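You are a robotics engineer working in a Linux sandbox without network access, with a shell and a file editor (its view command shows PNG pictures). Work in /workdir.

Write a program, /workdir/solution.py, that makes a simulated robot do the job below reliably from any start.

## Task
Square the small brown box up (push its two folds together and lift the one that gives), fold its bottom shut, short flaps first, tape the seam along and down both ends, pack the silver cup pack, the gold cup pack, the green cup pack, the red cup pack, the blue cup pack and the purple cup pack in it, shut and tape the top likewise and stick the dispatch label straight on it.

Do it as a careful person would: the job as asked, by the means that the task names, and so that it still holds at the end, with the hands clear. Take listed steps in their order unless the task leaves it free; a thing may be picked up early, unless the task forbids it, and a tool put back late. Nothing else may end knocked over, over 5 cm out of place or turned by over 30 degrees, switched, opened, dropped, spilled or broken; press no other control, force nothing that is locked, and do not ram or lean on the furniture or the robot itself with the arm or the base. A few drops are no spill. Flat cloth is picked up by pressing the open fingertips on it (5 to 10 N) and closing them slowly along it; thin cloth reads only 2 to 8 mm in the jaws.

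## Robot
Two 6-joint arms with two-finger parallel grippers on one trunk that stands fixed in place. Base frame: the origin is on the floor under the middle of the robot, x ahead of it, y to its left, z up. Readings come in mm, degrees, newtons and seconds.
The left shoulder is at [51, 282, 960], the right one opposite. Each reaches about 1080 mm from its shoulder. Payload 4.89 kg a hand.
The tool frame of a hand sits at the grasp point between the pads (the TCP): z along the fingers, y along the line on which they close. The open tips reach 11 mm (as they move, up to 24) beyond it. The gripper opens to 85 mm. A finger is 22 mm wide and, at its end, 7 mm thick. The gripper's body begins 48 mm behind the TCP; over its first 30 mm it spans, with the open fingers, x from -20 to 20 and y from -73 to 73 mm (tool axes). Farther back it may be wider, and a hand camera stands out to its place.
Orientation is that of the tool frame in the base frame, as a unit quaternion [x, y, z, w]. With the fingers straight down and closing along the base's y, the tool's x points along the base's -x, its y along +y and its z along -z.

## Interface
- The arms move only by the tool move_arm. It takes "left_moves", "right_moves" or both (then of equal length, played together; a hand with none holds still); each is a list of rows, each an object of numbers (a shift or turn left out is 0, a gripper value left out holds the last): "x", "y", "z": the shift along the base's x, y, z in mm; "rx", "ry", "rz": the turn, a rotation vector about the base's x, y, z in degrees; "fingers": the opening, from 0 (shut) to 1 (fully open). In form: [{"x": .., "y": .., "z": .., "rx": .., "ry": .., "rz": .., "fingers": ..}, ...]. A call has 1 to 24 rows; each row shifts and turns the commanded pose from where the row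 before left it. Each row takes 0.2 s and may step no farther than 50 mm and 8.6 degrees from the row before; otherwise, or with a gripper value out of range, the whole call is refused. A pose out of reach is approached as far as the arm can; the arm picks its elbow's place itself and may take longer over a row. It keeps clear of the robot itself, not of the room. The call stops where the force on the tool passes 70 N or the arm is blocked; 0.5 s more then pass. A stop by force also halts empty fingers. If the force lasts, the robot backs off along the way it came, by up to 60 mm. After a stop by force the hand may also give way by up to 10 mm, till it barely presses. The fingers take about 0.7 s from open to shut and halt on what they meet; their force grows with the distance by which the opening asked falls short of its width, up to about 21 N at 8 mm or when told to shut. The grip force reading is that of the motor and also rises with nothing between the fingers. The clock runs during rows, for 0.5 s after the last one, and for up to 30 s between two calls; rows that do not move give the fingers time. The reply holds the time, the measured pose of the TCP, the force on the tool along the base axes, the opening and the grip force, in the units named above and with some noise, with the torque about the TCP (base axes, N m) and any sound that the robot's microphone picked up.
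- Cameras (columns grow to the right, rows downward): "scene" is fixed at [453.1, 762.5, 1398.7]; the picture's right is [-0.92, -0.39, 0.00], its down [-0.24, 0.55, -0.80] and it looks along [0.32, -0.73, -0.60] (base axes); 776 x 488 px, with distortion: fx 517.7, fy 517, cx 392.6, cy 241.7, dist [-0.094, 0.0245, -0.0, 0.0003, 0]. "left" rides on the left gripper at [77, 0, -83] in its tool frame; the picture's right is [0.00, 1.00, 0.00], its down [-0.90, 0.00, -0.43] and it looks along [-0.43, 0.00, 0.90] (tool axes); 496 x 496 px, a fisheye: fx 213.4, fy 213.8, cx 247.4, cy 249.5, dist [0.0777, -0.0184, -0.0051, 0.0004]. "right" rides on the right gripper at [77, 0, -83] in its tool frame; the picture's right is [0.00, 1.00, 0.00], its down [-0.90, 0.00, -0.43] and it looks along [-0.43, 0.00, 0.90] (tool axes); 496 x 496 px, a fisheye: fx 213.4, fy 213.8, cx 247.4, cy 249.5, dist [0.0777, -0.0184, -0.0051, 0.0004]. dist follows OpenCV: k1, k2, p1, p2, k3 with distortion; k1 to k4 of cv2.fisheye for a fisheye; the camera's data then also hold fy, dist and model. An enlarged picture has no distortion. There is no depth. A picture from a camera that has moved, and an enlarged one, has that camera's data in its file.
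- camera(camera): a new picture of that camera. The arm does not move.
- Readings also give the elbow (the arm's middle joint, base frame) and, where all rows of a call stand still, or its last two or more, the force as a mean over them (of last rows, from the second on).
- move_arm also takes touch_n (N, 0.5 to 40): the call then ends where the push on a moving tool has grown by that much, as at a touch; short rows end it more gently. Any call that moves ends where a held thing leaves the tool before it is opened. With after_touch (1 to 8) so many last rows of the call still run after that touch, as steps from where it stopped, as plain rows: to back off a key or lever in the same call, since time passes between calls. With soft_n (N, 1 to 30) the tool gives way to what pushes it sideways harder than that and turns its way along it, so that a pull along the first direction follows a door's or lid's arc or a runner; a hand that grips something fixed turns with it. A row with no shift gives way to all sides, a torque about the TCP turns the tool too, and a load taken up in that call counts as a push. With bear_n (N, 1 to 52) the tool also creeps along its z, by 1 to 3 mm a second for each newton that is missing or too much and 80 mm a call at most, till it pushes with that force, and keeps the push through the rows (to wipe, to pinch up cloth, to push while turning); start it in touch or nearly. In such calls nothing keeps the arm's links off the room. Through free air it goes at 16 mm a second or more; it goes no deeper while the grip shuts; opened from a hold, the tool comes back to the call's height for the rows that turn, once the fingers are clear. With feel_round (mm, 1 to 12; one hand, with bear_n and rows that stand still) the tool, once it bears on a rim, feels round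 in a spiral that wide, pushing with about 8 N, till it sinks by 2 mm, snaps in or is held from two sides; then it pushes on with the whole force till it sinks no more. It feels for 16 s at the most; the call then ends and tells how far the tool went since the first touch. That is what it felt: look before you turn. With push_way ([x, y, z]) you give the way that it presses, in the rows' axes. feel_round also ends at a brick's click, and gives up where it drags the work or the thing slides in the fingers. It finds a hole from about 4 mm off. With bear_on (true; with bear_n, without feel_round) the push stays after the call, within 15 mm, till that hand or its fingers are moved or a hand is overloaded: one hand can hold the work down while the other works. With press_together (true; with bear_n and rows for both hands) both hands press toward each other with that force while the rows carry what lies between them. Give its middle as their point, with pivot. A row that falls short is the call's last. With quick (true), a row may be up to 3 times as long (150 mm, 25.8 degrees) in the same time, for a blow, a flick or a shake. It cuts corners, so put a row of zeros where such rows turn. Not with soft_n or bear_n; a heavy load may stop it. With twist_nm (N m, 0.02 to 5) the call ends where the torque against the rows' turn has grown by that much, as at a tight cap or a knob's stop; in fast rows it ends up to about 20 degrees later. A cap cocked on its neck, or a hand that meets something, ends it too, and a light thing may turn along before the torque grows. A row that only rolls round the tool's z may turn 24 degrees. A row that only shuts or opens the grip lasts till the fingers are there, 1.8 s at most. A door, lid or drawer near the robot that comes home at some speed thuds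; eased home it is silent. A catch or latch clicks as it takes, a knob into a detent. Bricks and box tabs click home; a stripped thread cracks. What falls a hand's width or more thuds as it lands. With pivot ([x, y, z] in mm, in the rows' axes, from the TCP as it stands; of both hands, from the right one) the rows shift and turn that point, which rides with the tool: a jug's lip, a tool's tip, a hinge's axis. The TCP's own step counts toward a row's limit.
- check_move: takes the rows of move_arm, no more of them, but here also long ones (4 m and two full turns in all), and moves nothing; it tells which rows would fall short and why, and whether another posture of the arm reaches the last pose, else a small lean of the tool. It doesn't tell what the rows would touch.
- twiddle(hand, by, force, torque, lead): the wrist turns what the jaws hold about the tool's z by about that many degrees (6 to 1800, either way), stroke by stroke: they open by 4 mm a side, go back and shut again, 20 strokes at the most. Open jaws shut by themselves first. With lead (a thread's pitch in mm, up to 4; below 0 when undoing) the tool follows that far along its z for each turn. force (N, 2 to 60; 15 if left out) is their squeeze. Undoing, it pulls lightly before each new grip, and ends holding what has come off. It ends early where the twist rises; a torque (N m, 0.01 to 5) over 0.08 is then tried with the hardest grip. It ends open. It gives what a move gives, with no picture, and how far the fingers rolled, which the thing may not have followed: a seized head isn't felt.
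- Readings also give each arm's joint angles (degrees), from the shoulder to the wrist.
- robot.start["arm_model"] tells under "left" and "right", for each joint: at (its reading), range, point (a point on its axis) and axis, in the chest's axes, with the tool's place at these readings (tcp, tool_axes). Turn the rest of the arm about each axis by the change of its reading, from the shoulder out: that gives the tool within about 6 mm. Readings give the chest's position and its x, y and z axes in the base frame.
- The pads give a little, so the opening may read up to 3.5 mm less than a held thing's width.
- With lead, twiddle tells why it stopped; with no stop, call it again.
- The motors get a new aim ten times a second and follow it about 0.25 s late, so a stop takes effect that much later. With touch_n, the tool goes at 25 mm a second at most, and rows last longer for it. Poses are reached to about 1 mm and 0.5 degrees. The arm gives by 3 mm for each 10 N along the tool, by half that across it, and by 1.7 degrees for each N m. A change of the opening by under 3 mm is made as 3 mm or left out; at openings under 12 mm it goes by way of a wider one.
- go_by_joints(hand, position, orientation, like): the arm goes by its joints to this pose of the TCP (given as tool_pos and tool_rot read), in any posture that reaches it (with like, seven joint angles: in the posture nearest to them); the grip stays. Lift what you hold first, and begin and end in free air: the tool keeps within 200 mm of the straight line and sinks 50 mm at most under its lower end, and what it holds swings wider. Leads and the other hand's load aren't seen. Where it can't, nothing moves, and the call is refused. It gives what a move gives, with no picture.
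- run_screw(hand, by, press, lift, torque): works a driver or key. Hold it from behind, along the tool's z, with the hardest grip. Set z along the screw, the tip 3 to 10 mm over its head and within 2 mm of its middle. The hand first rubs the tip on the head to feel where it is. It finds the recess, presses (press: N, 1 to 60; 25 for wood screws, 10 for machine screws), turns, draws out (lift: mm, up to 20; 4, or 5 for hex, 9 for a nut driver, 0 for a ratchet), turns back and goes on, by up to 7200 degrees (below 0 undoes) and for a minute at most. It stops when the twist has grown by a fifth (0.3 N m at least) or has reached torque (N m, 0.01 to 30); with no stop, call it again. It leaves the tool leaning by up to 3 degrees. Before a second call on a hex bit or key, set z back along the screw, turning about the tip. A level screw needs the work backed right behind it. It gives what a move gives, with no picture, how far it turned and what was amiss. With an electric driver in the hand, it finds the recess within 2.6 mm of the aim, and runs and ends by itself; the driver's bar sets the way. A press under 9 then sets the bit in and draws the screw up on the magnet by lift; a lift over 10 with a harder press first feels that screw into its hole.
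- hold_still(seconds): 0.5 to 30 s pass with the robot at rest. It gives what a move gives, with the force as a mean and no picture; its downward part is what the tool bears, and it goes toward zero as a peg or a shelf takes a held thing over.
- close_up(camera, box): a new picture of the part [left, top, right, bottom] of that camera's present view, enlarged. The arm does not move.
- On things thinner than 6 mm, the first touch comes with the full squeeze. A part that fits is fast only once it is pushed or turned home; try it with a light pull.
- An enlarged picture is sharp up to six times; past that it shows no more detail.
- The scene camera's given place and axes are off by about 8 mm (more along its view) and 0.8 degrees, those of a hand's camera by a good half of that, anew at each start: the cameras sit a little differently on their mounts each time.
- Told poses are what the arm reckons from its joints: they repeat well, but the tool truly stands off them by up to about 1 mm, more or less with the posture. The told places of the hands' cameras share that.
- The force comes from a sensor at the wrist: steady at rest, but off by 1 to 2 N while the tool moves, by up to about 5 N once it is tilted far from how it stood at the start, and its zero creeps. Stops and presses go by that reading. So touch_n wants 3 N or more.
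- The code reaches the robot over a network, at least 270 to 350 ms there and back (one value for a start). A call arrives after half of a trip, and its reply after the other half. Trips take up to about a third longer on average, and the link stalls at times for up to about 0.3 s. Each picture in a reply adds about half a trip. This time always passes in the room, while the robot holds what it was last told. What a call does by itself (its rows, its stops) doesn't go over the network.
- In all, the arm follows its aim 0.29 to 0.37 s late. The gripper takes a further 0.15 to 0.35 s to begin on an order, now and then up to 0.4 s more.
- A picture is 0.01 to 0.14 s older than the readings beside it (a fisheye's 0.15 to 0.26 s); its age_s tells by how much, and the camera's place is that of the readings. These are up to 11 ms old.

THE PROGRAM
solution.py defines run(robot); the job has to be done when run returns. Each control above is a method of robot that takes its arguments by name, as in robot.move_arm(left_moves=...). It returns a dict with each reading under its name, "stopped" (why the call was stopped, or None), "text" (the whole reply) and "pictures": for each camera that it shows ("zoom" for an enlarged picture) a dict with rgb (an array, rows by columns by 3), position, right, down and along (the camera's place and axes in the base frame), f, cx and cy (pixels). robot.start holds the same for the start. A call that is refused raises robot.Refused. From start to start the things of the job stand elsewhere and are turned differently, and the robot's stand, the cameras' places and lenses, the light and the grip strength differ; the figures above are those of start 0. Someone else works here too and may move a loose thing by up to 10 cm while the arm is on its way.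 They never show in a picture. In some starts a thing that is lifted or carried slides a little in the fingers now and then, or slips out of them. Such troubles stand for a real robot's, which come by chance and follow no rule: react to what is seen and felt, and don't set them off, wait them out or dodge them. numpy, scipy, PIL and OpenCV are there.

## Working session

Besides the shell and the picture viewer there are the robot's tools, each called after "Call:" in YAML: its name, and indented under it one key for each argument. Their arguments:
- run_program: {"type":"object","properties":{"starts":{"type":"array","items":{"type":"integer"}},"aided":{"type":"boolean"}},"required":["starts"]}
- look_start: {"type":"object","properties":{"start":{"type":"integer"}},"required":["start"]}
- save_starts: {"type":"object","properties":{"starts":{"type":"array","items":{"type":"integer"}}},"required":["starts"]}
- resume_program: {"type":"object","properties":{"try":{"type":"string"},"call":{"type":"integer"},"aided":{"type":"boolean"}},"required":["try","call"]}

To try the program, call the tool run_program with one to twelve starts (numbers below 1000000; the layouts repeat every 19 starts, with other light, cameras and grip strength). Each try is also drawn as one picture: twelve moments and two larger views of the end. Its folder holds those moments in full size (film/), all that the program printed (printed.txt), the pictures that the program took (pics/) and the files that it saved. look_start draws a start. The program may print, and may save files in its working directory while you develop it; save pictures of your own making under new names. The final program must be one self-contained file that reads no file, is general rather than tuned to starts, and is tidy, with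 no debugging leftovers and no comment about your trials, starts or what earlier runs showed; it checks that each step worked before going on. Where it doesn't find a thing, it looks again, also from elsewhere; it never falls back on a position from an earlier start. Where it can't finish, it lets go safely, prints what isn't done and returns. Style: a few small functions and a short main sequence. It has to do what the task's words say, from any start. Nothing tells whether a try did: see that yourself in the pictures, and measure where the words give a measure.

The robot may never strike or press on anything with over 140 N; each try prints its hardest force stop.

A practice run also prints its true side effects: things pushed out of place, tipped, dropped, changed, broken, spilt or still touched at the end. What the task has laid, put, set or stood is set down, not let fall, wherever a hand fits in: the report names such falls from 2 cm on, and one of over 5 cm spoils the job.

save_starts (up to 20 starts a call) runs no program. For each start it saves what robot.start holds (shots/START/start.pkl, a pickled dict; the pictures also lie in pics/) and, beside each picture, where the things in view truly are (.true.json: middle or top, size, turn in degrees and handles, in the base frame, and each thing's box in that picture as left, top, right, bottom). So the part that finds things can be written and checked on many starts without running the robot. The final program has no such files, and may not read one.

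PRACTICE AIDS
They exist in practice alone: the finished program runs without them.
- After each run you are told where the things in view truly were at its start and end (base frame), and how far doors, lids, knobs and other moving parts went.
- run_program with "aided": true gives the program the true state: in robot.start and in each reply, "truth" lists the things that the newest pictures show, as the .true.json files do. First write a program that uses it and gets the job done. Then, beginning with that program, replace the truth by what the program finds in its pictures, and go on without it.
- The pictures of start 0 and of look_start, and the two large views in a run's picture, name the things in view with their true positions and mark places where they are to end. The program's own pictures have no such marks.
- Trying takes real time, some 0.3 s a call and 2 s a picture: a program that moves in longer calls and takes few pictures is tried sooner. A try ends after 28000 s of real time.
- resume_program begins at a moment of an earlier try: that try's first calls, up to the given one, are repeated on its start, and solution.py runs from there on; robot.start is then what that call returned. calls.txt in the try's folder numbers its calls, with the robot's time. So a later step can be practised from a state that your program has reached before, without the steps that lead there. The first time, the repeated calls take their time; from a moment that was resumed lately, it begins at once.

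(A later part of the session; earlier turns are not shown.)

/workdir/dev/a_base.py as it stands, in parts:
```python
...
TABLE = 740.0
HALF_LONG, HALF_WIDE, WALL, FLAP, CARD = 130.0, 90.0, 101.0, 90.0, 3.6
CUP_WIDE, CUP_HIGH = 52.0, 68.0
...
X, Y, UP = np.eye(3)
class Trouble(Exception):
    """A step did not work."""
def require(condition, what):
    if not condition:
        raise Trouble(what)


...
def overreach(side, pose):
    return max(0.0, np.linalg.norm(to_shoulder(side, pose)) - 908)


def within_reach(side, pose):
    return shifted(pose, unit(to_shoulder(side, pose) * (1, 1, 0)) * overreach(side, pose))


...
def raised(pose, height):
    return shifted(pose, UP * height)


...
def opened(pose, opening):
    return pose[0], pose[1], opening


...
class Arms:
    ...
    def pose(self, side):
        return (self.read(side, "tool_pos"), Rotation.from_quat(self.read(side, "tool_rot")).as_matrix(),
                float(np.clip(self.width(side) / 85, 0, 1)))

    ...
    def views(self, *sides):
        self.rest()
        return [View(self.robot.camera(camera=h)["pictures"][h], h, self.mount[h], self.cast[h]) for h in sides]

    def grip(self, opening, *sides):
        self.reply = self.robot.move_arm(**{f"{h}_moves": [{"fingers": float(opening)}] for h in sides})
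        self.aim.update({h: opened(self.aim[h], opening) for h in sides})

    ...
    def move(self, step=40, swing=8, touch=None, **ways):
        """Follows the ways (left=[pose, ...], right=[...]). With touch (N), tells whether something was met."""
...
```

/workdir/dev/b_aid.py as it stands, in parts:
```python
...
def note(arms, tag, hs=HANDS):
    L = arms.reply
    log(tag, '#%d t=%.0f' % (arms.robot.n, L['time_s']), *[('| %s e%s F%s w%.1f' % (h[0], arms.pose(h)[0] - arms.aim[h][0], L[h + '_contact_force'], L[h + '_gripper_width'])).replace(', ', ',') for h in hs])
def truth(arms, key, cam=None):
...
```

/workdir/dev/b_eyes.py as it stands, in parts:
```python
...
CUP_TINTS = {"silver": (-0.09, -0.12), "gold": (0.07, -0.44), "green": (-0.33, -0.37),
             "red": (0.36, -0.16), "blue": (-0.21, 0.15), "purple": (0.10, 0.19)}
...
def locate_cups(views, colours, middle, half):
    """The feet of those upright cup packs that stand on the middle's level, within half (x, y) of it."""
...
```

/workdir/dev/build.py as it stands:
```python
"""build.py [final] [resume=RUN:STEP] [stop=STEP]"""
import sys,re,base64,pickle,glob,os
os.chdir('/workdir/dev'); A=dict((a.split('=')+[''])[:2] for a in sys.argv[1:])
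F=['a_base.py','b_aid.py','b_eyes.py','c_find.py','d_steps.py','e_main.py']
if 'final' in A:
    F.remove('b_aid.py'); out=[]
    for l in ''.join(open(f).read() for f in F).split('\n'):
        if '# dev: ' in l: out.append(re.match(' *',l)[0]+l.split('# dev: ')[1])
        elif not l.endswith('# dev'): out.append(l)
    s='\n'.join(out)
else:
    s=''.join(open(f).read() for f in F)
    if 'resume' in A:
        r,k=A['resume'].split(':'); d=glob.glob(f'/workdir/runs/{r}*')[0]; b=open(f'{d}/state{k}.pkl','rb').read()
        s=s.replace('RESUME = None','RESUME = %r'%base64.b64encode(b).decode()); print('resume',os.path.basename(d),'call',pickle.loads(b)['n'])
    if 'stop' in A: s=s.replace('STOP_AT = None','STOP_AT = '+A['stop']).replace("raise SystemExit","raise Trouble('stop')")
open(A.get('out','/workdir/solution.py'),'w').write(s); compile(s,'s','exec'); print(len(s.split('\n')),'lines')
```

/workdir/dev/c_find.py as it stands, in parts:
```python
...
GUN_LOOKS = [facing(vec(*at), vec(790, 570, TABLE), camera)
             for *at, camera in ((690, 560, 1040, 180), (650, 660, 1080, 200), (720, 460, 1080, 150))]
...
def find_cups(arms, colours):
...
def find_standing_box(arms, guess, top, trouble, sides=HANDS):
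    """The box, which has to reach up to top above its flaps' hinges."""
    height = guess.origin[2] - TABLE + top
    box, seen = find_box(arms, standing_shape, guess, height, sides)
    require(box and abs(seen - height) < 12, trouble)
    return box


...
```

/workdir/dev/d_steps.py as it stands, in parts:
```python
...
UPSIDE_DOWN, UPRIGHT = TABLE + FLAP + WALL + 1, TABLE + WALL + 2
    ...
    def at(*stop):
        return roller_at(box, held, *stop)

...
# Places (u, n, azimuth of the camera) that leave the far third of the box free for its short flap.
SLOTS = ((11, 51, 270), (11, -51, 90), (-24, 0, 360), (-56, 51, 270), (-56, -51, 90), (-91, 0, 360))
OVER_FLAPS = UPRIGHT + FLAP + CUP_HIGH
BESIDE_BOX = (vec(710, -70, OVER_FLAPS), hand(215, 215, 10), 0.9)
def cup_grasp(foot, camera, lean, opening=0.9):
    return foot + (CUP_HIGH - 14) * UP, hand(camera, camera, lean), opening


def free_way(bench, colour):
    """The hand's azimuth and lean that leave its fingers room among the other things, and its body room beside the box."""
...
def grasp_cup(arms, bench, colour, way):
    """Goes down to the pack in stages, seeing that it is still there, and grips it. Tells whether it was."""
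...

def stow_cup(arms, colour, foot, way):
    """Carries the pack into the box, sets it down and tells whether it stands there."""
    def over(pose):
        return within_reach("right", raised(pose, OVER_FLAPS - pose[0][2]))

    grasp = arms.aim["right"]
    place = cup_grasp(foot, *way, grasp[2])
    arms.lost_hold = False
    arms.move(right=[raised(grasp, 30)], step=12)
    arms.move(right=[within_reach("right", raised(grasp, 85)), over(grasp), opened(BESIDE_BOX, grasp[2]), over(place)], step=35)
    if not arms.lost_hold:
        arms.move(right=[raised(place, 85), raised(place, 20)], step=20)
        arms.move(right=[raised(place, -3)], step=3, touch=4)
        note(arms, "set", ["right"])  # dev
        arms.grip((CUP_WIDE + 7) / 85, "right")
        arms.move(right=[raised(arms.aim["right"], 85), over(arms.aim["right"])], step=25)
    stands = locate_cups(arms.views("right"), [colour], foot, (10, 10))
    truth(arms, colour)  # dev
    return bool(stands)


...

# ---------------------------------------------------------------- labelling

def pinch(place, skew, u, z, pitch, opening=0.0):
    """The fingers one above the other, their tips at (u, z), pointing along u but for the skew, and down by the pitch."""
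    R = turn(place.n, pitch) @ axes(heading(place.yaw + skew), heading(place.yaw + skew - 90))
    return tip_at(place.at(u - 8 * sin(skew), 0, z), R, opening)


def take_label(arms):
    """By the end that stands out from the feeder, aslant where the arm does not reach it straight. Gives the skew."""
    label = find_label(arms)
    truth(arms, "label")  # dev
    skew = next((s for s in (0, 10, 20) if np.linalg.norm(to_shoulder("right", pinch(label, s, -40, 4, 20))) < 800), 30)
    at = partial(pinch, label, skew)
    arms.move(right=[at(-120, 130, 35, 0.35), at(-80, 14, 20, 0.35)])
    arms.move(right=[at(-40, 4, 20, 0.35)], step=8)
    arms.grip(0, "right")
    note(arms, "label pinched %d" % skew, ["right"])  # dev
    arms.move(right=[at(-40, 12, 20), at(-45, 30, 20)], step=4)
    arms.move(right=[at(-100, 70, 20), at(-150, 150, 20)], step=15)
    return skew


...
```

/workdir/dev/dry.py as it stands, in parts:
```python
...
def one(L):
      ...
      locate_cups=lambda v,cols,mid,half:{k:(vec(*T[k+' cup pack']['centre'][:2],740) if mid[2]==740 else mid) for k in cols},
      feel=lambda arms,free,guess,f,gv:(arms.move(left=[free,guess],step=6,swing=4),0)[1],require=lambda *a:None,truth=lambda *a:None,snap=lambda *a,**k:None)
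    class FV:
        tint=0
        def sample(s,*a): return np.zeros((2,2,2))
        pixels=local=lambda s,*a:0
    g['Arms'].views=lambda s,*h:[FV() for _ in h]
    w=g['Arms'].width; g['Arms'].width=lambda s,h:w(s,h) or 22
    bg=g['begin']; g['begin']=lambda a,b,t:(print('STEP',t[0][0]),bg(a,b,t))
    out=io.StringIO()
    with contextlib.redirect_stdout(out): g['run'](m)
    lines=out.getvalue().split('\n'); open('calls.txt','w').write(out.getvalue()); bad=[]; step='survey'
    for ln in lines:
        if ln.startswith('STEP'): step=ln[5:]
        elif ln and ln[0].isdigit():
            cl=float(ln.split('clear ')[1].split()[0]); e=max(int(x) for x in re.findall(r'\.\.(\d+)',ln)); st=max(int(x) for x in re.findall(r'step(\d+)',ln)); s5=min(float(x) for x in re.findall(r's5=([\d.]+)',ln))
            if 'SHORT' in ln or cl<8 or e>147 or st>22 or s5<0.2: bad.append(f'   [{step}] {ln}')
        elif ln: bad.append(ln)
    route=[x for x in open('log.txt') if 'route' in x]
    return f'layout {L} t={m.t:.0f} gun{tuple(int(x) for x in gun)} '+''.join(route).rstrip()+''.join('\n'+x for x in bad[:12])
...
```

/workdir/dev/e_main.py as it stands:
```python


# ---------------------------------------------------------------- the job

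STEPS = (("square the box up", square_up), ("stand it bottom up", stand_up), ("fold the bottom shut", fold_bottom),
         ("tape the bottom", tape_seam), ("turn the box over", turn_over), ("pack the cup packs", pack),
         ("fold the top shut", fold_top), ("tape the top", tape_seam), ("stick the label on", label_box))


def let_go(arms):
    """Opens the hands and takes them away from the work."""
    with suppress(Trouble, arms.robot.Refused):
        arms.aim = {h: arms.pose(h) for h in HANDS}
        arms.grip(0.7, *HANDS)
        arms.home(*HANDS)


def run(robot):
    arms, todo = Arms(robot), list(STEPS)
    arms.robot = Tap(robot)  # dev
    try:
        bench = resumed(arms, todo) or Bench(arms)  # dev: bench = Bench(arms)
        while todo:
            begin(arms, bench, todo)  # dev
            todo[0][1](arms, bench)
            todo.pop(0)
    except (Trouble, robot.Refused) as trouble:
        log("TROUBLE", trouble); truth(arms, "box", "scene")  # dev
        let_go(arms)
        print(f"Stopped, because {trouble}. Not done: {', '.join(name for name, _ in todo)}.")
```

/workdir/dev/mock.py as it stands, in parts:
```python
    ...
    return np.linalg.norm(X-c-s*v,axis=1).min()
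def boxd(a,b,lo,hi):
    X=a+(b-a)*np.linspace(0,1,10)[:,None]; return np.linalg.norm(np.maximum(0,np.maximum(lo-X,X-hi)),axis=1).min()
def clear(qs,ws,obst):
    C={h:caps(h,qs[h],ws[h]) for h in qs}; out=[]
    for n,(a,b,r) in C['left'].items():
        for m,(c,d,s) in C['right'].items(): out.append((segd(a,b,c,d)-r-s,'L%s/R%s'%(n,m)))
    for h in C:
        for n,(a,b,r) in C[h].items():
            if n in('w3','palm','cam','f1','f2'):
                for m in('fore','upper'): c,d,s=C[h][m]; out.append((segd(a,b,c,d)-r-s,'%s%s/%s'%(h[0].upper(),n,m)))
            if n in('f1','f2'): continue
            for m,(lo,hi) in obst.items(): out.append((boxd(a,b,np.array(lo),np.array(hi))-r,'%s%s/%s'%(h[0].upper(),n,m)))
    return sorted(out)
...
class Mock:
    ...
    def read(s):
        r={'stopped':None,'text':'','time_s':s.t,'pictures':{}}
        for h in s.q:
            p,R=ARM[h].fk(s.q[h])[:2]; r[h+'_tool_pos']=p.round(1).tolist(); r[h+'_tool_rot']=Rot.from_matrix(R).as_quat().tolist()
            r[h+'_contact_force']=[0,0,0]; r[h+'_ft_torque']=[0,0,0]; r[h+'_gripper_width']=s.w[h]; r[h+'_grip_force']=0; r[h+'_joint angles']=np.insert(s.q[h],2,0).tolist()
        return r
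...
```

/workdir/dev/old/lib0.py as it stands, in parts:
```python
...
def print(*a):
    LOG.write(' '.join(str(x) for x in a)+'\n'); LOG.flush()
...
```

```bash
cd /workdir/dev; python3 - <<'EOF'
s=open('d_steps.py').read()
s=s.replace("SLOTS = ((11, 51, 270), (11, -51, 90), (-24, 0, 360), (-56, 51, 270), (-56, -51, 90), (-91, 0, 360))","SLOTS = ((-24, 0, 360), (11, 51, 270), (11, -51, 90), (-91, 0, 360), (-56, 51, 270), (-56, -51, 90))")
i=s.index('def stow_cup'); j=s.index('# ---------------------------------------------------------------- labelling')
s=s[:i]+'''def over_flaps(pose):
    return raised(pose, OVER_FLAPS - pose[0][2])


def stow_cup(arms, colour, place):
    """Carries the pack into the box, sets it down and tells whether it stands there."""
    grasp = arms.aim["right"]
    way = [raised(grasp, 85), over_flaps(grasp), BESIDE_BOX, over_flaps(place)]
    arms.lost_hold = False
    arms.move(right=[raised(grasp, 30)], step=12)
    arms.move(right=[opened(within_reach("right", pose), grasp[2]) for pose in way], step=35)
    if not arms.lost_hold:
        arms.move(right=[opened(raised(place, height), grasp[2]) for height in (85, 20)], step=20)
        arms.move(right=[opened(raised(place, -3), grasp[2])], step=3, touch=4)
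        note(arms, "set", ["right"])  # dev
        arms.grip(place[2], "right")
        arms.move(right=[raised(place, 85), within_reach("right", over_flaps(place))], step=25)
    stands = locate_cups(arms.views("right"), [colour], place[0] - CUP_GRIP * UP, (10, 10))
    truth(arms, colour)  # dev
    return bool(stands)


def pack_cup(arms, bench, colour, slots):
    """Packs it into the first of the slots that the hand reaches, and gives that slot."""
    def place(u, n, camera):
        return cup_grasp(bench.box.at(u, n, TABLE + 6 - UPRIGHT), bench.box.yaw + camera, way[1], (CUP_WIDE + 7) / 85)

    for _ in range(5):
        if colour not in bench.cups:
            bench.cups.update(find_cups(arms, [colour]))
            require(colour in bench.cups, f"the {colour} cup pack is not to be seen")
            arms.move(right=[BESIDE_BOX])
        way = free_way(bench, colour)
        slot = min(slots, key=lambda s: overreach("right", over_flaps(place(*s))) > 15)
        packed = grasp_cup(arms, bench, colour, way) and stow_cup(arms, colour, place(*slot))
        arms.move(right=[BESIDE_BOX])
        if packed:
            return slot
    raise Trouble(f"the {colour} cup pack is not in the box")


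def pack(arms, bench):
    arms.move(left=[GUN_LOOKS[0]], right=[BESIDE_BOX])
    slots = list(SLOTS)
    for colour in CUP_TINTS:
        slots.remove(pack_cup(arms, bench, colour, slots))
    bench.box = find_standing_box(arms, bench.box, FLAP, "the packed box does not stand open")


'''+s[j:]
s=s.replace("return foot + (CUP_HIGH - 14) * UP, hand","return foot + CUP_GRIP * UP, hand").replace("OVER_FLAPS = UPRIGHT","CUP_GRIP = CUP_HIGH - 14\nOVER_FLAPS = UPRIGHT")
s=s.replace("pinch(label, s, -40, 4, 20))) < 800","pinch(label, s, -40, 4, 28))) < 805").replace("at(-120, 130, 35, 0.35), at(-80, 14, 20, 0.35)","at(-120, 130, 35, 0.35), at(-80, 20, 28, 0.35)").replace("at(-40, 4, 20, 0.35)","at(-40, 2, 28, 0.35)").replace("at(-40, 12, 20), at(-45, 30, 20)","at(-40, 12, 28), at(-45, 30, 28)").replace("at(-100, 70, 20), at(-150, 150, 20)","at(-100, 90, 28), at(-150, 160, 25)")
open('d_steps.py','w').write(s)
s=open('mock.py').read()
s=s.replace('''def boxd(a,b,lo,hi):
    X=a+(b-a)*np.linspace(0,1,10)[:,None]; return''','''def boxd(a,b,lo,hi,fr=None):
    X=a+(b-a)*np.linspace(0,1,10)[:,None]
    if fr is not None: X=(X-fr.origin)@fr.R
    return''').replace("for m,(lo,hi) in obst.items(): out.append((boxd(a,b,np.array(lo),np.array(hi))-r","for m,(lo,hi,*fr) in obst.items(): out.append((boxd(a,b,np.array(lo),np.array(hi),*fr)-r")
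open('mock.py','w').write(s)
s=open('dry.py').read()
s=s.replace("    bg=g['begin']; g['begin']=lambda a,b,t:(print('STEP',t[0][0]),bg(a,b,t))","""    bg=g['begin']
    def begin(a,b,t):
        print('STEP',t[0][0]); bg(a,b,t); m.obst.pop('box',0)
        if 'label' in t[0][0] or 'tape the top' in t[0][0]: m.obst['box']=([-134,-94,-103],[134,94,3],b.box)
        if 'tape the bottom' in t[0][0]: m.obst['box']=([-134,-94,-192],[134,94,3],b.box)
        m.obst['leaflet']=([925,0,740],[1100,420,760])
        m.obst['gun']=([-60,-45,-29],[250,80,29],b.gun)
        if 'tape' in t[0][0]: m.obst.pop('gun')
        m.obst['feeder']=([-33,-60,-75],[87,60,0],b.label)
    g['begin']=begin""").replace("st>22","st>26")
open('dry.py','w').write(s)
EOF
python3 build.py; time OMP_NUM_THREADS=1 OPENBLAS_NUM_THREADS=1 ./py dry.py | cut -c1-230 | grep -v "^layout [0-9]* t.*ZZ" | sed 's/ t=.*//' | tr '\n' '~' | sed 's/~layout/ L/g' | tr '~' '\n'; grep -h "pinched" /tmp/mock*/log.txt | cut -c14-17 | tr '\n' ' '
```

```text
1197 lines
layout 0 L 1
   [square the box up] 30 l p[715 371 766] q[ -22   44   94  118   50 -119] step2 s5=0.76 e94..96 r p[715 141 913] q[ 28  51  52 111  77 -61] step1 s5=0.97 e51..52 clear -22 Lcam/gun
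   [square the box up] 31 r p[715 -61 885] q[ 18  40  73 114  90 -72] step5 s5=0.99 e42..73 clear -22 Lcam/gun
   [square the box up] 32 l p[715 426 861] q[ -26   37   89  102   51 -125] step5 s5=0.77 e89..93 r p[715 -76 955] q[ 17  36  70 106  90 -73] step3 s5=1.00 e70..72 clear -11 Lcam/gun L 2 L 3 L 4
   [square the box up] 30 l p[715 431 766] q[ -27   45   91  112   52 -125] step2 s5=0.78 e91..94 r p[715 201 913] q[ 31  58  39 105  77 -58] step1 s5=0.98 e37..39 clear -22 Lcam/gun
   [square the box up] 31 r p[715  -1 885] q[ 23  45  66 110  90 -67] step7 s5=0.99 e22..66 clear -22 Lcam/gun
   [square the box up] 32 l p[715 486 861] q[ -31   38   85   97   53 -130] step5 s5=0.79 e85..89 r p[715 -16 955] q[ 22  40  62 103  90 -68] step3 s5=1.00 e62..65 clear -11 Lcam/gun L 5
   [square the box up] 30 l p[715 346 766] q[ -20   44   95  121   49 -117] step2 s5=0.76 e95..96 r p[715 116 913] q[ 26  49  57 112  77 -63] step1 s5=0.97 e55..57 clear -10 Lcam/gun
   [square the box up] 31 r p[715 -86 885] q[ 16  39  76 115  90 -73] step5 s5=0.99 e47..76 clear -1 Lcam/gun
   [square the box up] 32 l p[715 401 861] q[ -24   36   90  105   51 -122] step5 s5=0.76 e90..94 r p[ 715 -101  955] q[ 15  34  72 107  90 -75] step3 s5=1.00 e72..75 clear -10 Lcam/gun L 6 L 7
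   [square the box up] 32 l p[715 421 861] q[ -26   36   89  103   51 -124] step5 s5=0.77 e89..93 r p[715 -81 955] q[ 17  36  70 106  90 -73] step3 s5=1.00 e70..73 clear 5 Lcam/gun L 8
   [square the box up] 30 l p[715 361 766] q[ -21   44   94  119   50 -118] step2 s5=0.76 e94..96 r p[715 131 913] q[ 27  50  54 111  77 -62] step1 s5=0.97 e53..54 clear -22 Lcam/gun
   [square the box up] 31 r p[715 -71 885] q[ 18  40  74 114  90 -72] step5 s5=0.99 e44..74 clear -22 Lcam/gun
   [square the box up] 32 l p[715 416 861] q[ -26   36   90  103   51 -124] step5 s5=0.77 e90..93 r p[715 -86 955] q[ 16  35  71 106  90 -73] step3 s5=1.00 e71..73 clear -11 Lcam/gun L 9 L 10
   [square the box up] 30 l p[715 336 766] q[ -19   44   95  122   49 -116] step2 s5=0.75 e95..97 r p[715 106 913] q[ 26  48  58 113  77 -64] step1 s5=0.97 e57..58 clear -22 Lcam/gun
   [square the box up] 31 r p[715 -96 885] q[ 16  38  77 115  90 -74] step5 s5=0.99 e49..77 clear -22 Lcam/gun
   [square the box up] 32 l p[715 391 861] q[ -24   36   91  106   50 -121] step5 s5=0.76 e91..94 r p[ 715 -111  955] q[ 15  34  73 107  90 -75] step3 s5=1.00 e73..76 clear -11 Lcam/gun L 11
   [square the box up] 30 l p[715 331 766] q[ -19   44   95  122   49 -115] step2 s5=0.75 e95..97 r p[715 101 913] q[ 25  47  59 113  76 -64] step1 s5=0.97 e58..59 clear -22 Lcam/gun
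   [square the box up] 31 r p[ 715 -101  885] q[ 15  38  77 115  90 -75] step5 s5=0.99 e50..77 clear -18 Lcam/gun
   [square the box up] 32 l p[715 386 861] q[ -23   36   91  106   50 -121] step5 s5=0.76 e91..94 r p[ 715 -116  955] q[ 14  34  74 107  90 -76] step3 s5=1.00 e74..76 clear -11 Lcam/gun L 12
   [square the box up] 30 l p[715 326 766] q[ -18   44   96  123   49 -115] step2 s5=0.75 e96..97 r p[715  96 913] q[ 25  47  60 113  76 -64] step1 s5=0.97 e58..60 clear -17 Lcam/gun
   [square the box up] 31 r p[ 715 -106  885] q[ 15  38  78 116  90 -75] step5 s5=0.99 e51..78 clear -17 Lcam/gun
   [square the box up] 32 l p[715 381 861] q[ -23   36   91  107   50 -120] step5 s5=0.76 e91..95 r p[ 715 -121  955] q[ 14  33  74 107  90 -76] step3 s5=1.00 e74..77 clear -9 Lcam/gun L 13
   [square the box up] 32 l p[715 401 861] q[ -24   36   90  105   51 -122] step5 s5=0.76 e90..94 r p[ 715 -101  955] q[ 15  34  72 107  90 -75] step3 s5=1.00 e72..75 clear 3 Lcam/gun L 14 L 15 L 16
   [square the box up] 30 l p[715 381 766] q[ -23   44   93  117   50 -120] step2 s5=0.77 e93..96 r p[715 151 913] q[ 28  52  50 110  77 -61] step1 s5=0.97 e49..50 clear -12 Lcam/gun
   [square the box up] 31 r p[715 -51 885] q[ 19  41  72 113  90 -71] step5 s5=0.99 e39..72 clear -3 Lcam/gun
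   [square the box up] 32 l p[715 436 861] q[ -27   37   88  101   52 -125] step5 s5=0.77 e88..92 r p[715 -66 955] q[ 18  37  69 105  90 -72] step3 s5=1.00 e69..71 clear -10 Lcam/gun L 17
   [square the box up] 30 l p[715 331 766] q[ -19   44   95  122   49 -115] step2 s5=0.75 e95..97 r p[715 101 913] q[ 25  47  59 113  76 -64] step1 s5=0.97 e58..59 clear -22 Lcam/gun
   [square the box up] 31 r p[ 715 -101  885] q[ 15  38  77 115  90 -75] step5 s5=0.99 e50..77 clear -18 Lcam/gun
   [square the box up] 32 l p[715 386 861] q[ -23   36   91  106   50 -121] step5 s5=0.76 e91..94 r p[ 715 -116  955] q[ 14  34  74 107  90 -76] step3 s5=1.00 e74..76 clear -11 Lcam/gun L 18
 0 #  0 #  0 #  0 #  0 #  0 #  0 #  0 #  0 #  0 #  0 #  0 #  0 #  30   0 #  0 #  0 #  0 #  0 # 
real	2m14.068s
user	4m20.867s
sys	0m0.372s
```

```bash
cd /workdir/dev; ls -la; wc -l *.py
```

```text
total 156
drwxr-xr-x 3 agent agent  4096 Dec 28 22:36 .
drwxr-xr-x 7 agent agent  4096 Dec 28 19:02 ..
-rw-r--r-- 1 agent agent  9512 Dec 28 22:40 a_base.py
-rw-r--r-- 1 agent agent  3120 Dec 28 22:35 b_aid.py
-rw-r--r-- 1 agent agent 10610 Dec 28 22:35 b_eyes.py
-rw-r--r-- 1 agent agent  1077 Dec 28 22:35 build.py
-rw-r--r-- 1 agent agent  5174 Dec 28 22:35 c_find.py
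-rw-r--r-- 1 agent agent 17389 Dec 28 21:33 c_steps.py
-rw-r--r-- 1 agent agent 25787 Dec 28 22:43 d_steps.py
-rw-r--r-- 1 agent agent  3516 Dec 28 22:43 dry.py
-rw-r--r-- 1 agent agent  1182 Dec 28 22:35 e_main.py
-rw-r--r-- 1 agent agent  1911 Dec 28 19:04 kin.py
-rwxr-xr-x 1 agent agent    81 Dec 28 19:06 last.sh
-rw-r--r-- 1 agent agent   787 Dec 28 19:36 lay.py
-rwxr-xr-x 1 agent agent    61 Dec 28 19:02 mk.sh
-rw-r--r-- 1 agent agent  4404 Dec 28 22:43 mock.py
-rwxr-xr-x 1 agent agent   627 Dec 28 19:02 mont.py
drwxr-xr-x 2 agent agent  4096 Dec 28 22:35 old
-rwxr-xr-x 1 agent agent    66 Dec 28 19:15 py
-rw-r--r-- 1 agent agent  1435 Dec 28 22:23 tv.py
-rw-r--r-- 1 agent agent  2374 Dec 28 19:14 vis.py
  253 a_base.py
   57 b_aid.py
  193 b_eyes.py
   17 build.py
  115 c_find.py
  379 c_steps.py
  548 d_steps.py
   54 dry.py
   30 e_main.py
   39 kin.py
   15 lay.py
   66 mock.py
   16 mont.py
   24 tv.py
   47 vis.py
 1853 total
```

```bash
cd /workdir/dev; cat a_base.py b_aid.py
```

```text
"""Squares up a flat carton, tapes its bottom, packs six cup packs, tapes its top and labels it."""
import re
from contextlib import suppress
from functools import partial

import cv2
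import numpy as np
from scipy.optimize import least_squares
from scipy.spatial.transform import Rotation

# Lengths are in mm, angles in degrees. A pose is (TCP position, tool axes, finger opening).
TABLE = 740.0
HALF_LONG, HALF_WIDE, WALL, FLAP, CARD = 130.0, 90.0, 101.0, 90.0, 3.6
CUP_WIDE, CUP_HIGH = 52.0, 68.0
HANDS = ("left", "right")
SHOULDER = {"left": np.array([60, 420, 960]), "right": np.array([60, -420, 960])}
X, Y, UP = np.eye(3)


class Trouble(Exception):
    """A step did not work."""


def require(condition, what):
    if not condition:
        raise Trouble(what)


# ---------------------------------------------------------------- geometry

def vec(*values):
    return np.array(values, float)


def unit(v):
    return v / np.linalg.norm(v, axis=-1, keepdims=True)


def sin(angle):
    return np.sin(np.radians(angle))


def cos(angle):
    return np.cos(np.radians(angle))


def wrap(angle, period=360):
    return (angle + period / 2) % period - period / 2


def heading(azimuth):
    return vec(cos(azimuth), sin(azimuth), 0)


def turn(axis, angle):
    return Rotation.from_rotvec(unit(axis) * angle, degrees=True).as_matrix()


def axes(z, x):
    """The frame with this z and with its x as near to the given one as can be."""
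    z = unit(z)
    x = unit(x - z * (x @ z))
    return np.column_stack([x, np.cross(z, x), z])


def hand(camera, toward=0, lean=0):
    """Fingers down, the camera at one azimuth, the wrist leaning toward another."""
    return turn(heading(toward + 90), lean) @ axes(-UP, heading(camera))


def to_shoulder(side, pose):
    """From the wrist to the point that the arm swings about."""
    return SHOULDER[side] - (pose[0] - 242 * pose[1][:, 2])


def overreach(side, pose):
    return max(0.0, np.linalg.norm(to_shoulder(side, pose)) - 908)


def within_reach(side, pose):
    return shifted(pose, unit(to_shoulder(side, pose) * (1, 1, 0)) * overreach(side, pose))


def reaching(side, point, camera):
    """Fingers down, the wrist leaning toward the shoulder where the point is far from it."""
    upright = (point + 50 * UP, hand(camera))
    dx, dy, _ = to_shoulder(side, upright)
    return hand(camera, np.degrees(np.arctan2(dy, dx)), min(30, overreach(side, upright) / 3))


def facing(point, target, camera, opening=1.0):
    """The pose at the point with the fingers toward the target, which the hand's camera then sees well."""
    return point, axes(target - point, heading(camera)), opening


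def finger_reach(opening):
    return 11 + 13 * np.sqrt(1 - opening ** 2)


def tip_at(point, R, opening, edge=0):
    """The pose with the fingertips at the point, or with their edge at tool x = edge."""
    return point - R @ vec(edge, 0, finger_reach(opening)), R, opening


def tip_on(point, normal, R, opening):
    """The pose whose fingertips just rest on a plane."""
    rise = 11 * abs(R[:, 0] @ normal) + (7 + 42.5 * opening) * abs(R[:, 1] @ normal)
    return tip_at(point + normal * rise, R, opening)


def shifted(pose, by):
    return (pose[0] + by, *pose[1:])


def raised(pose, height):
    return shifted(pose, UP * height)


def withdrawn(pose, distance):
    return shifted(pose, -pose[1][:, 2] * distance)


def opened(pose, opening):
    return pose[0], pose[1], opening


class Place:
    """A level frame: u along its yaw, n to the left of that, z up."""

    def __init__(self, x, y, z, yaw):
        self.origin, self.yaw = vec(x, y, z), yaw
        self.R = turn(UP, yaw)
        self.u, self.n = self.R[:, 0], self.R[:, 1]

    def at(self, u=0, n=0, z=0):
        return self.origin + self.R @ vec(u, n, z)

    def hand(self, camera, toward=0, lean=0):
        return hand(self.yaw + camera, self.yaw + toward, lean)

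    def toward(self, other, share):
        return Place(*(self.origin + share * (other.origin - self.origin)), self.yaw + share * (other.yaw - self.yaw))

    def near(self, other, distance, angle):
        return np.linalg.norm((self.origin - other.origin)[:2]) < distance and abs(self.yaw - other.yaw) < angle

    def discs(self, spots):
        """From (u, n, radius) to (x, y, radius)."""
        return np.array([(*self.at(u, n)[:2], radius) for u, n, radius in spots])

    def gap(self, half_u, half_n, discs):
        """The room between a rectangle round this place and the nearest of the discs."""
        out = abs((discs[:, :2] - self.origin[:2]) @ self.R[:2, :2]) - (half_u, half_n)
        return (np.linalg.norm(np.maximum(out, 0), axis=1) + np.minimum(out.max(1), 0) - discs[:, 2]).min(initial=999)


# ---------------------------------------------------------------- motion

WORK_AREA = vec(705, 170, 860)
HOME = {"left": facing(vec(600, 400, 1100), WORK_AREA, 165), "right": facing(vec(570, -90, 1100), WORK_AREA, 200)}


class Arms:
    """Moves the two hands through lists of poses, keeps the latest readings and takes pictures."""

    def __init__(self, robot):
        self.robot, self.reply = robot, robot.start
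        self.aim = {h: self.pose(h) for h in HANDS}
        self.lost_hold, self.heard = False, []
        self.mount = {h: np.zeros(6) for h in HANDS}
        self.cast = {h: np.zeros(2) for h in HANDS}

    def read(self, side, name):
        return np.array(self.reply[f"{side}_{name}"], float)

    def pose(self, side):
        return (self.read(side, "tool_pos"), Rotation.from_quat(self.read(side, "tool_rot")).as_matrix(),
                float(np.clip(self.width(side) / 85, 0, 1)))

    def width(self, side):
        return float(self.read(side, "gripper_width"))

    def force(self, side):
        return self.read(side, "contact_force")

    def rest(self, seconds=0.5):
        self.reply = self.robot.hold_still(seconds=seconds)

    def views(self, *sides):
        self.rest()
        return [View(self.robot.camera(camera=h)["pictures"][h], h, self.mount[h], self.cast[h]) for h in sides]

    def grip(self, opening, *sides):
        self.reply = self.robot.move_arm(**{f"{h}_moves": [{"fingers": float(opening)}] for h in sides})
        self.aim.update({h: opened(self.aim[h], opening) for h in sides})

    def _steps(self, ways, step, swing):
        """Cuts the ways into poses that lie one row apart."""
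        last, steps = {h: self.aim[h] for h in ways}, []
        for i in range(max(map(len, ways.values()))):
            goal = {h: way[min(i, len(way) - 1)] for h, way in ways.items()}
            shift = {h: goal[h][0] - last[h][0] for h in ways}
            spin = {h: Rotation.from_matrix(goal[h][1] @ last[h][1].T).as_rotvec() for h in ways}
            size = max(max(np.linalg.norm(shift[h]) / step, np.degrees(np.linalg.norm(spin[h])) / swing) for h in ways)
            for s in np.linspace(0, 1, max(1, int(np.ceil(size - 1e-6))) + 1)[1:]:
                steps.append({h: (last[h][0] + s * shift[h], Rotation.from_rotvec(s * spin[h]).as_matrix() @ last[h][1],
                                  goal[h][2]) for h in ways})
            last = goal
        return steps

    def _rows(self, side, poses):
        rows = []
        for a, b in zip([self.aim[side]] + poses, poses):
            change = np.r_[b[0] - a[0], Rotation.from_matrix(b[1] @ a[1].T).as_rotvec(degrees=True)]
            rows.append(dict(zip(("x", "y", "z", "rx", "ry", "rz"), map(float, change)), fingers=float(b[2])))
        return rows

    def move(self, step=40, swing=8, touch=None, **ways):
        """Follows the ways (left=[pose, ...], right=[...]). With touch (N), tells whether something was met."""
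        options = {"touch_n": touch} if touch else {}
        steps = self._steps(ways, step, swing)
        while steps:
            batch = steps[:int(np.ceil(len(steps) / np.ceil(len(steps) / 24)))]
            rows = {f"{h}_moves": self._rows(h, [s[h] for s in batch]) for h in ways}
            self.reply = self.robot.move_arm(**rows, **options)
            self.heard += re.findall(r"\w+", self.reply["text"].partition("heard:")[2].partition("\n")[0])
            why = self.reply["stopped"]
            require("out of reach" not in self.reply["text"], "a pose is out of reach")
            if not why:
                self.aim.update(batch[-1])
                steps = steps[len(batch):]
                continue
            self.aim.update({h: opened(self.pose(h), batch[0][h][2]) for h in ways})
            if "as much as was asked" in why:
                return True
            require("left the tool" in why, why)
            self.lost_hold = True
            done = int(why.split("row")[1].split()[0].strip(":"))
            rest = steps[min(done, len(batch)) - 1:]
            steps = self._steps({h: [s[h] for s in rest] for h in ways}, step * 1.1 if step < 40 else step, swing)
        return False

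    def both(self, *pairs, sides=HANDS, **how):
        """Like move, through poses that are given as {"left": pose, "right": pose}."""
        return self.move(**{h: [pair[h] for pair in pairs] for h in sides}, **how)

    def rise(self, height, *sides):
        self.move(**{h: [raised(self.aim[h], height)] for h in sides})

    def home(self, *sides, back=0):
        """Straight up, then to where the hands overlook the work."""
        over = {h: within_reach(h, raised(self.aim[h], max(0, 1040 - self.aim[h][0][2]))) for h in sides}
        self.move(**{h: [over[h], shifted(HOME[h], vec(-back, 0, back))] for h in sides})


import json, pickle, base64
from PIL import Image
LOG = open('log.txt', 'w')
np.set_printoptions(precision=1, suppress=True, linewidth=200)
RESUME = None
STOP_AT = None
def log(*a):
    LOG.write(' '.join(str(x) for x in a) + '\n'); LOG.flush()
def note(arms, tag, hs=HANDS):
    L = arms.reply
    log(tag, '#%d t=%.0f' % (arms.robot.n, L['time_s']), *[('| %s e%s F%s w%.1f' % (h[0], arms.pose(h)[0] - arms.aim[h][0], L[h + '_contact_force'], L[h + '_gripper_width'])).replace(', ', ',') for h in hs])
def truth(arms, key, cam=None):
    if cam: arms.robot.camera(camera=cam)
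    T = arms.robot.T
    if not T: return
    if key == 'box':
        t = T.get('small brown box inside', {}); u = T.get('small brown box', {})
        log('     T#%d' % arms.robot.n, ' '.join('%s=%.0f' % (''.join(w[0] for w in n.split()[3:]), t['now']) for n, t in sorted(T.items()) if 'now' in t), '| in', t.get('top'), t.get('yaw'), '| front', u.get('centre'), u.get('yaw'), u.get('tilt'))
    else:
        for n, t in T.items():
            if key in n and (key != 'red' or 'cup' in n): log('     T#%d' % arms.robot.n, n, *[t[k] for k in ('centre', 'yaw', 'tilt', 'handles') if k in t])
def snap(arms, name, *cams, keys=()):
    for c in cams or ('scene',): arms.robot.camera(camera=c)
    log('   snap', name, '#%d' % arms.robot.n)
    for k in keys or (name,): truth(arms, k)
class Tap:
    """logs stops and sounds of every call"""
    def __init__(s, r): s.r = r; s.start = r.start; s.Refused = r.Refused; s.n = 0; s.T = {}; s.last = ''
    def __getattr__(s, n):
        def f(**k):
            r = getattr(s.r, n)(**k); s.n += 1
            if n in ('camera', 'close_up'):
                if s.last != 'camera': s.T = {}
                s.T.update({t['name']: t for t in r.get('truth', []) or []})
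            s.last = n
            extra = [l[:150] for l in r.get('text', '').split('\n') if l and not l.startswith(('time_s', 'left', 'right', 'chest', 'stop'))] if n not in ('camera', 'close_up') else []
            if r.get('stopped'): extra.append(r['stopped'][:90])
            if extra: log('   ! #%d' % s.n, n, r.get('time_s'), *extra)
            return r
        return f
def begin(arms, bench, todo):
    P = lambda p: p and (*p.origin.tolist(), float(p.yaw))
    state = dict(mount=arms.mount, cast=arms.cast, aim=arms.aim, step=len(STEPS) - len(todo), n=arms.robot.n, cups=bench.cups, wall_angle=bench.wall_angle,
                 **{k: P(getattr(bench, k)) for k in ('gun', 'label', 'box')})
    pickle.dump(state, open('state%d.pkl' % state['step'], 'wb'))
    log('== STEP', state['step'], todo[0][0], '#%d' % arms.robot.n, 't=%.0f' % arms.reply['time_s'])
    if state['step'] == STOP_AT: raise SystemExit
def resumed(arms, todo):
    if not RESUME: return None
    s = pickle.loads(base64.b64decode(RESUME)); bench = Bench.__new__(Bench)
    arms.mount, arms.cast, arms.aim, arms.robot.n = s['mount'], s['cast'], s['aim'], s['n']
    bench.cups, bench.wall_angle = s['cups'], s['wall_angle']
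    for k in ('gun', 'label', 'box'): setattr(bench, k, s[k] and Place(*s[k]))
    del todo[:s['step']]
    return bench
```

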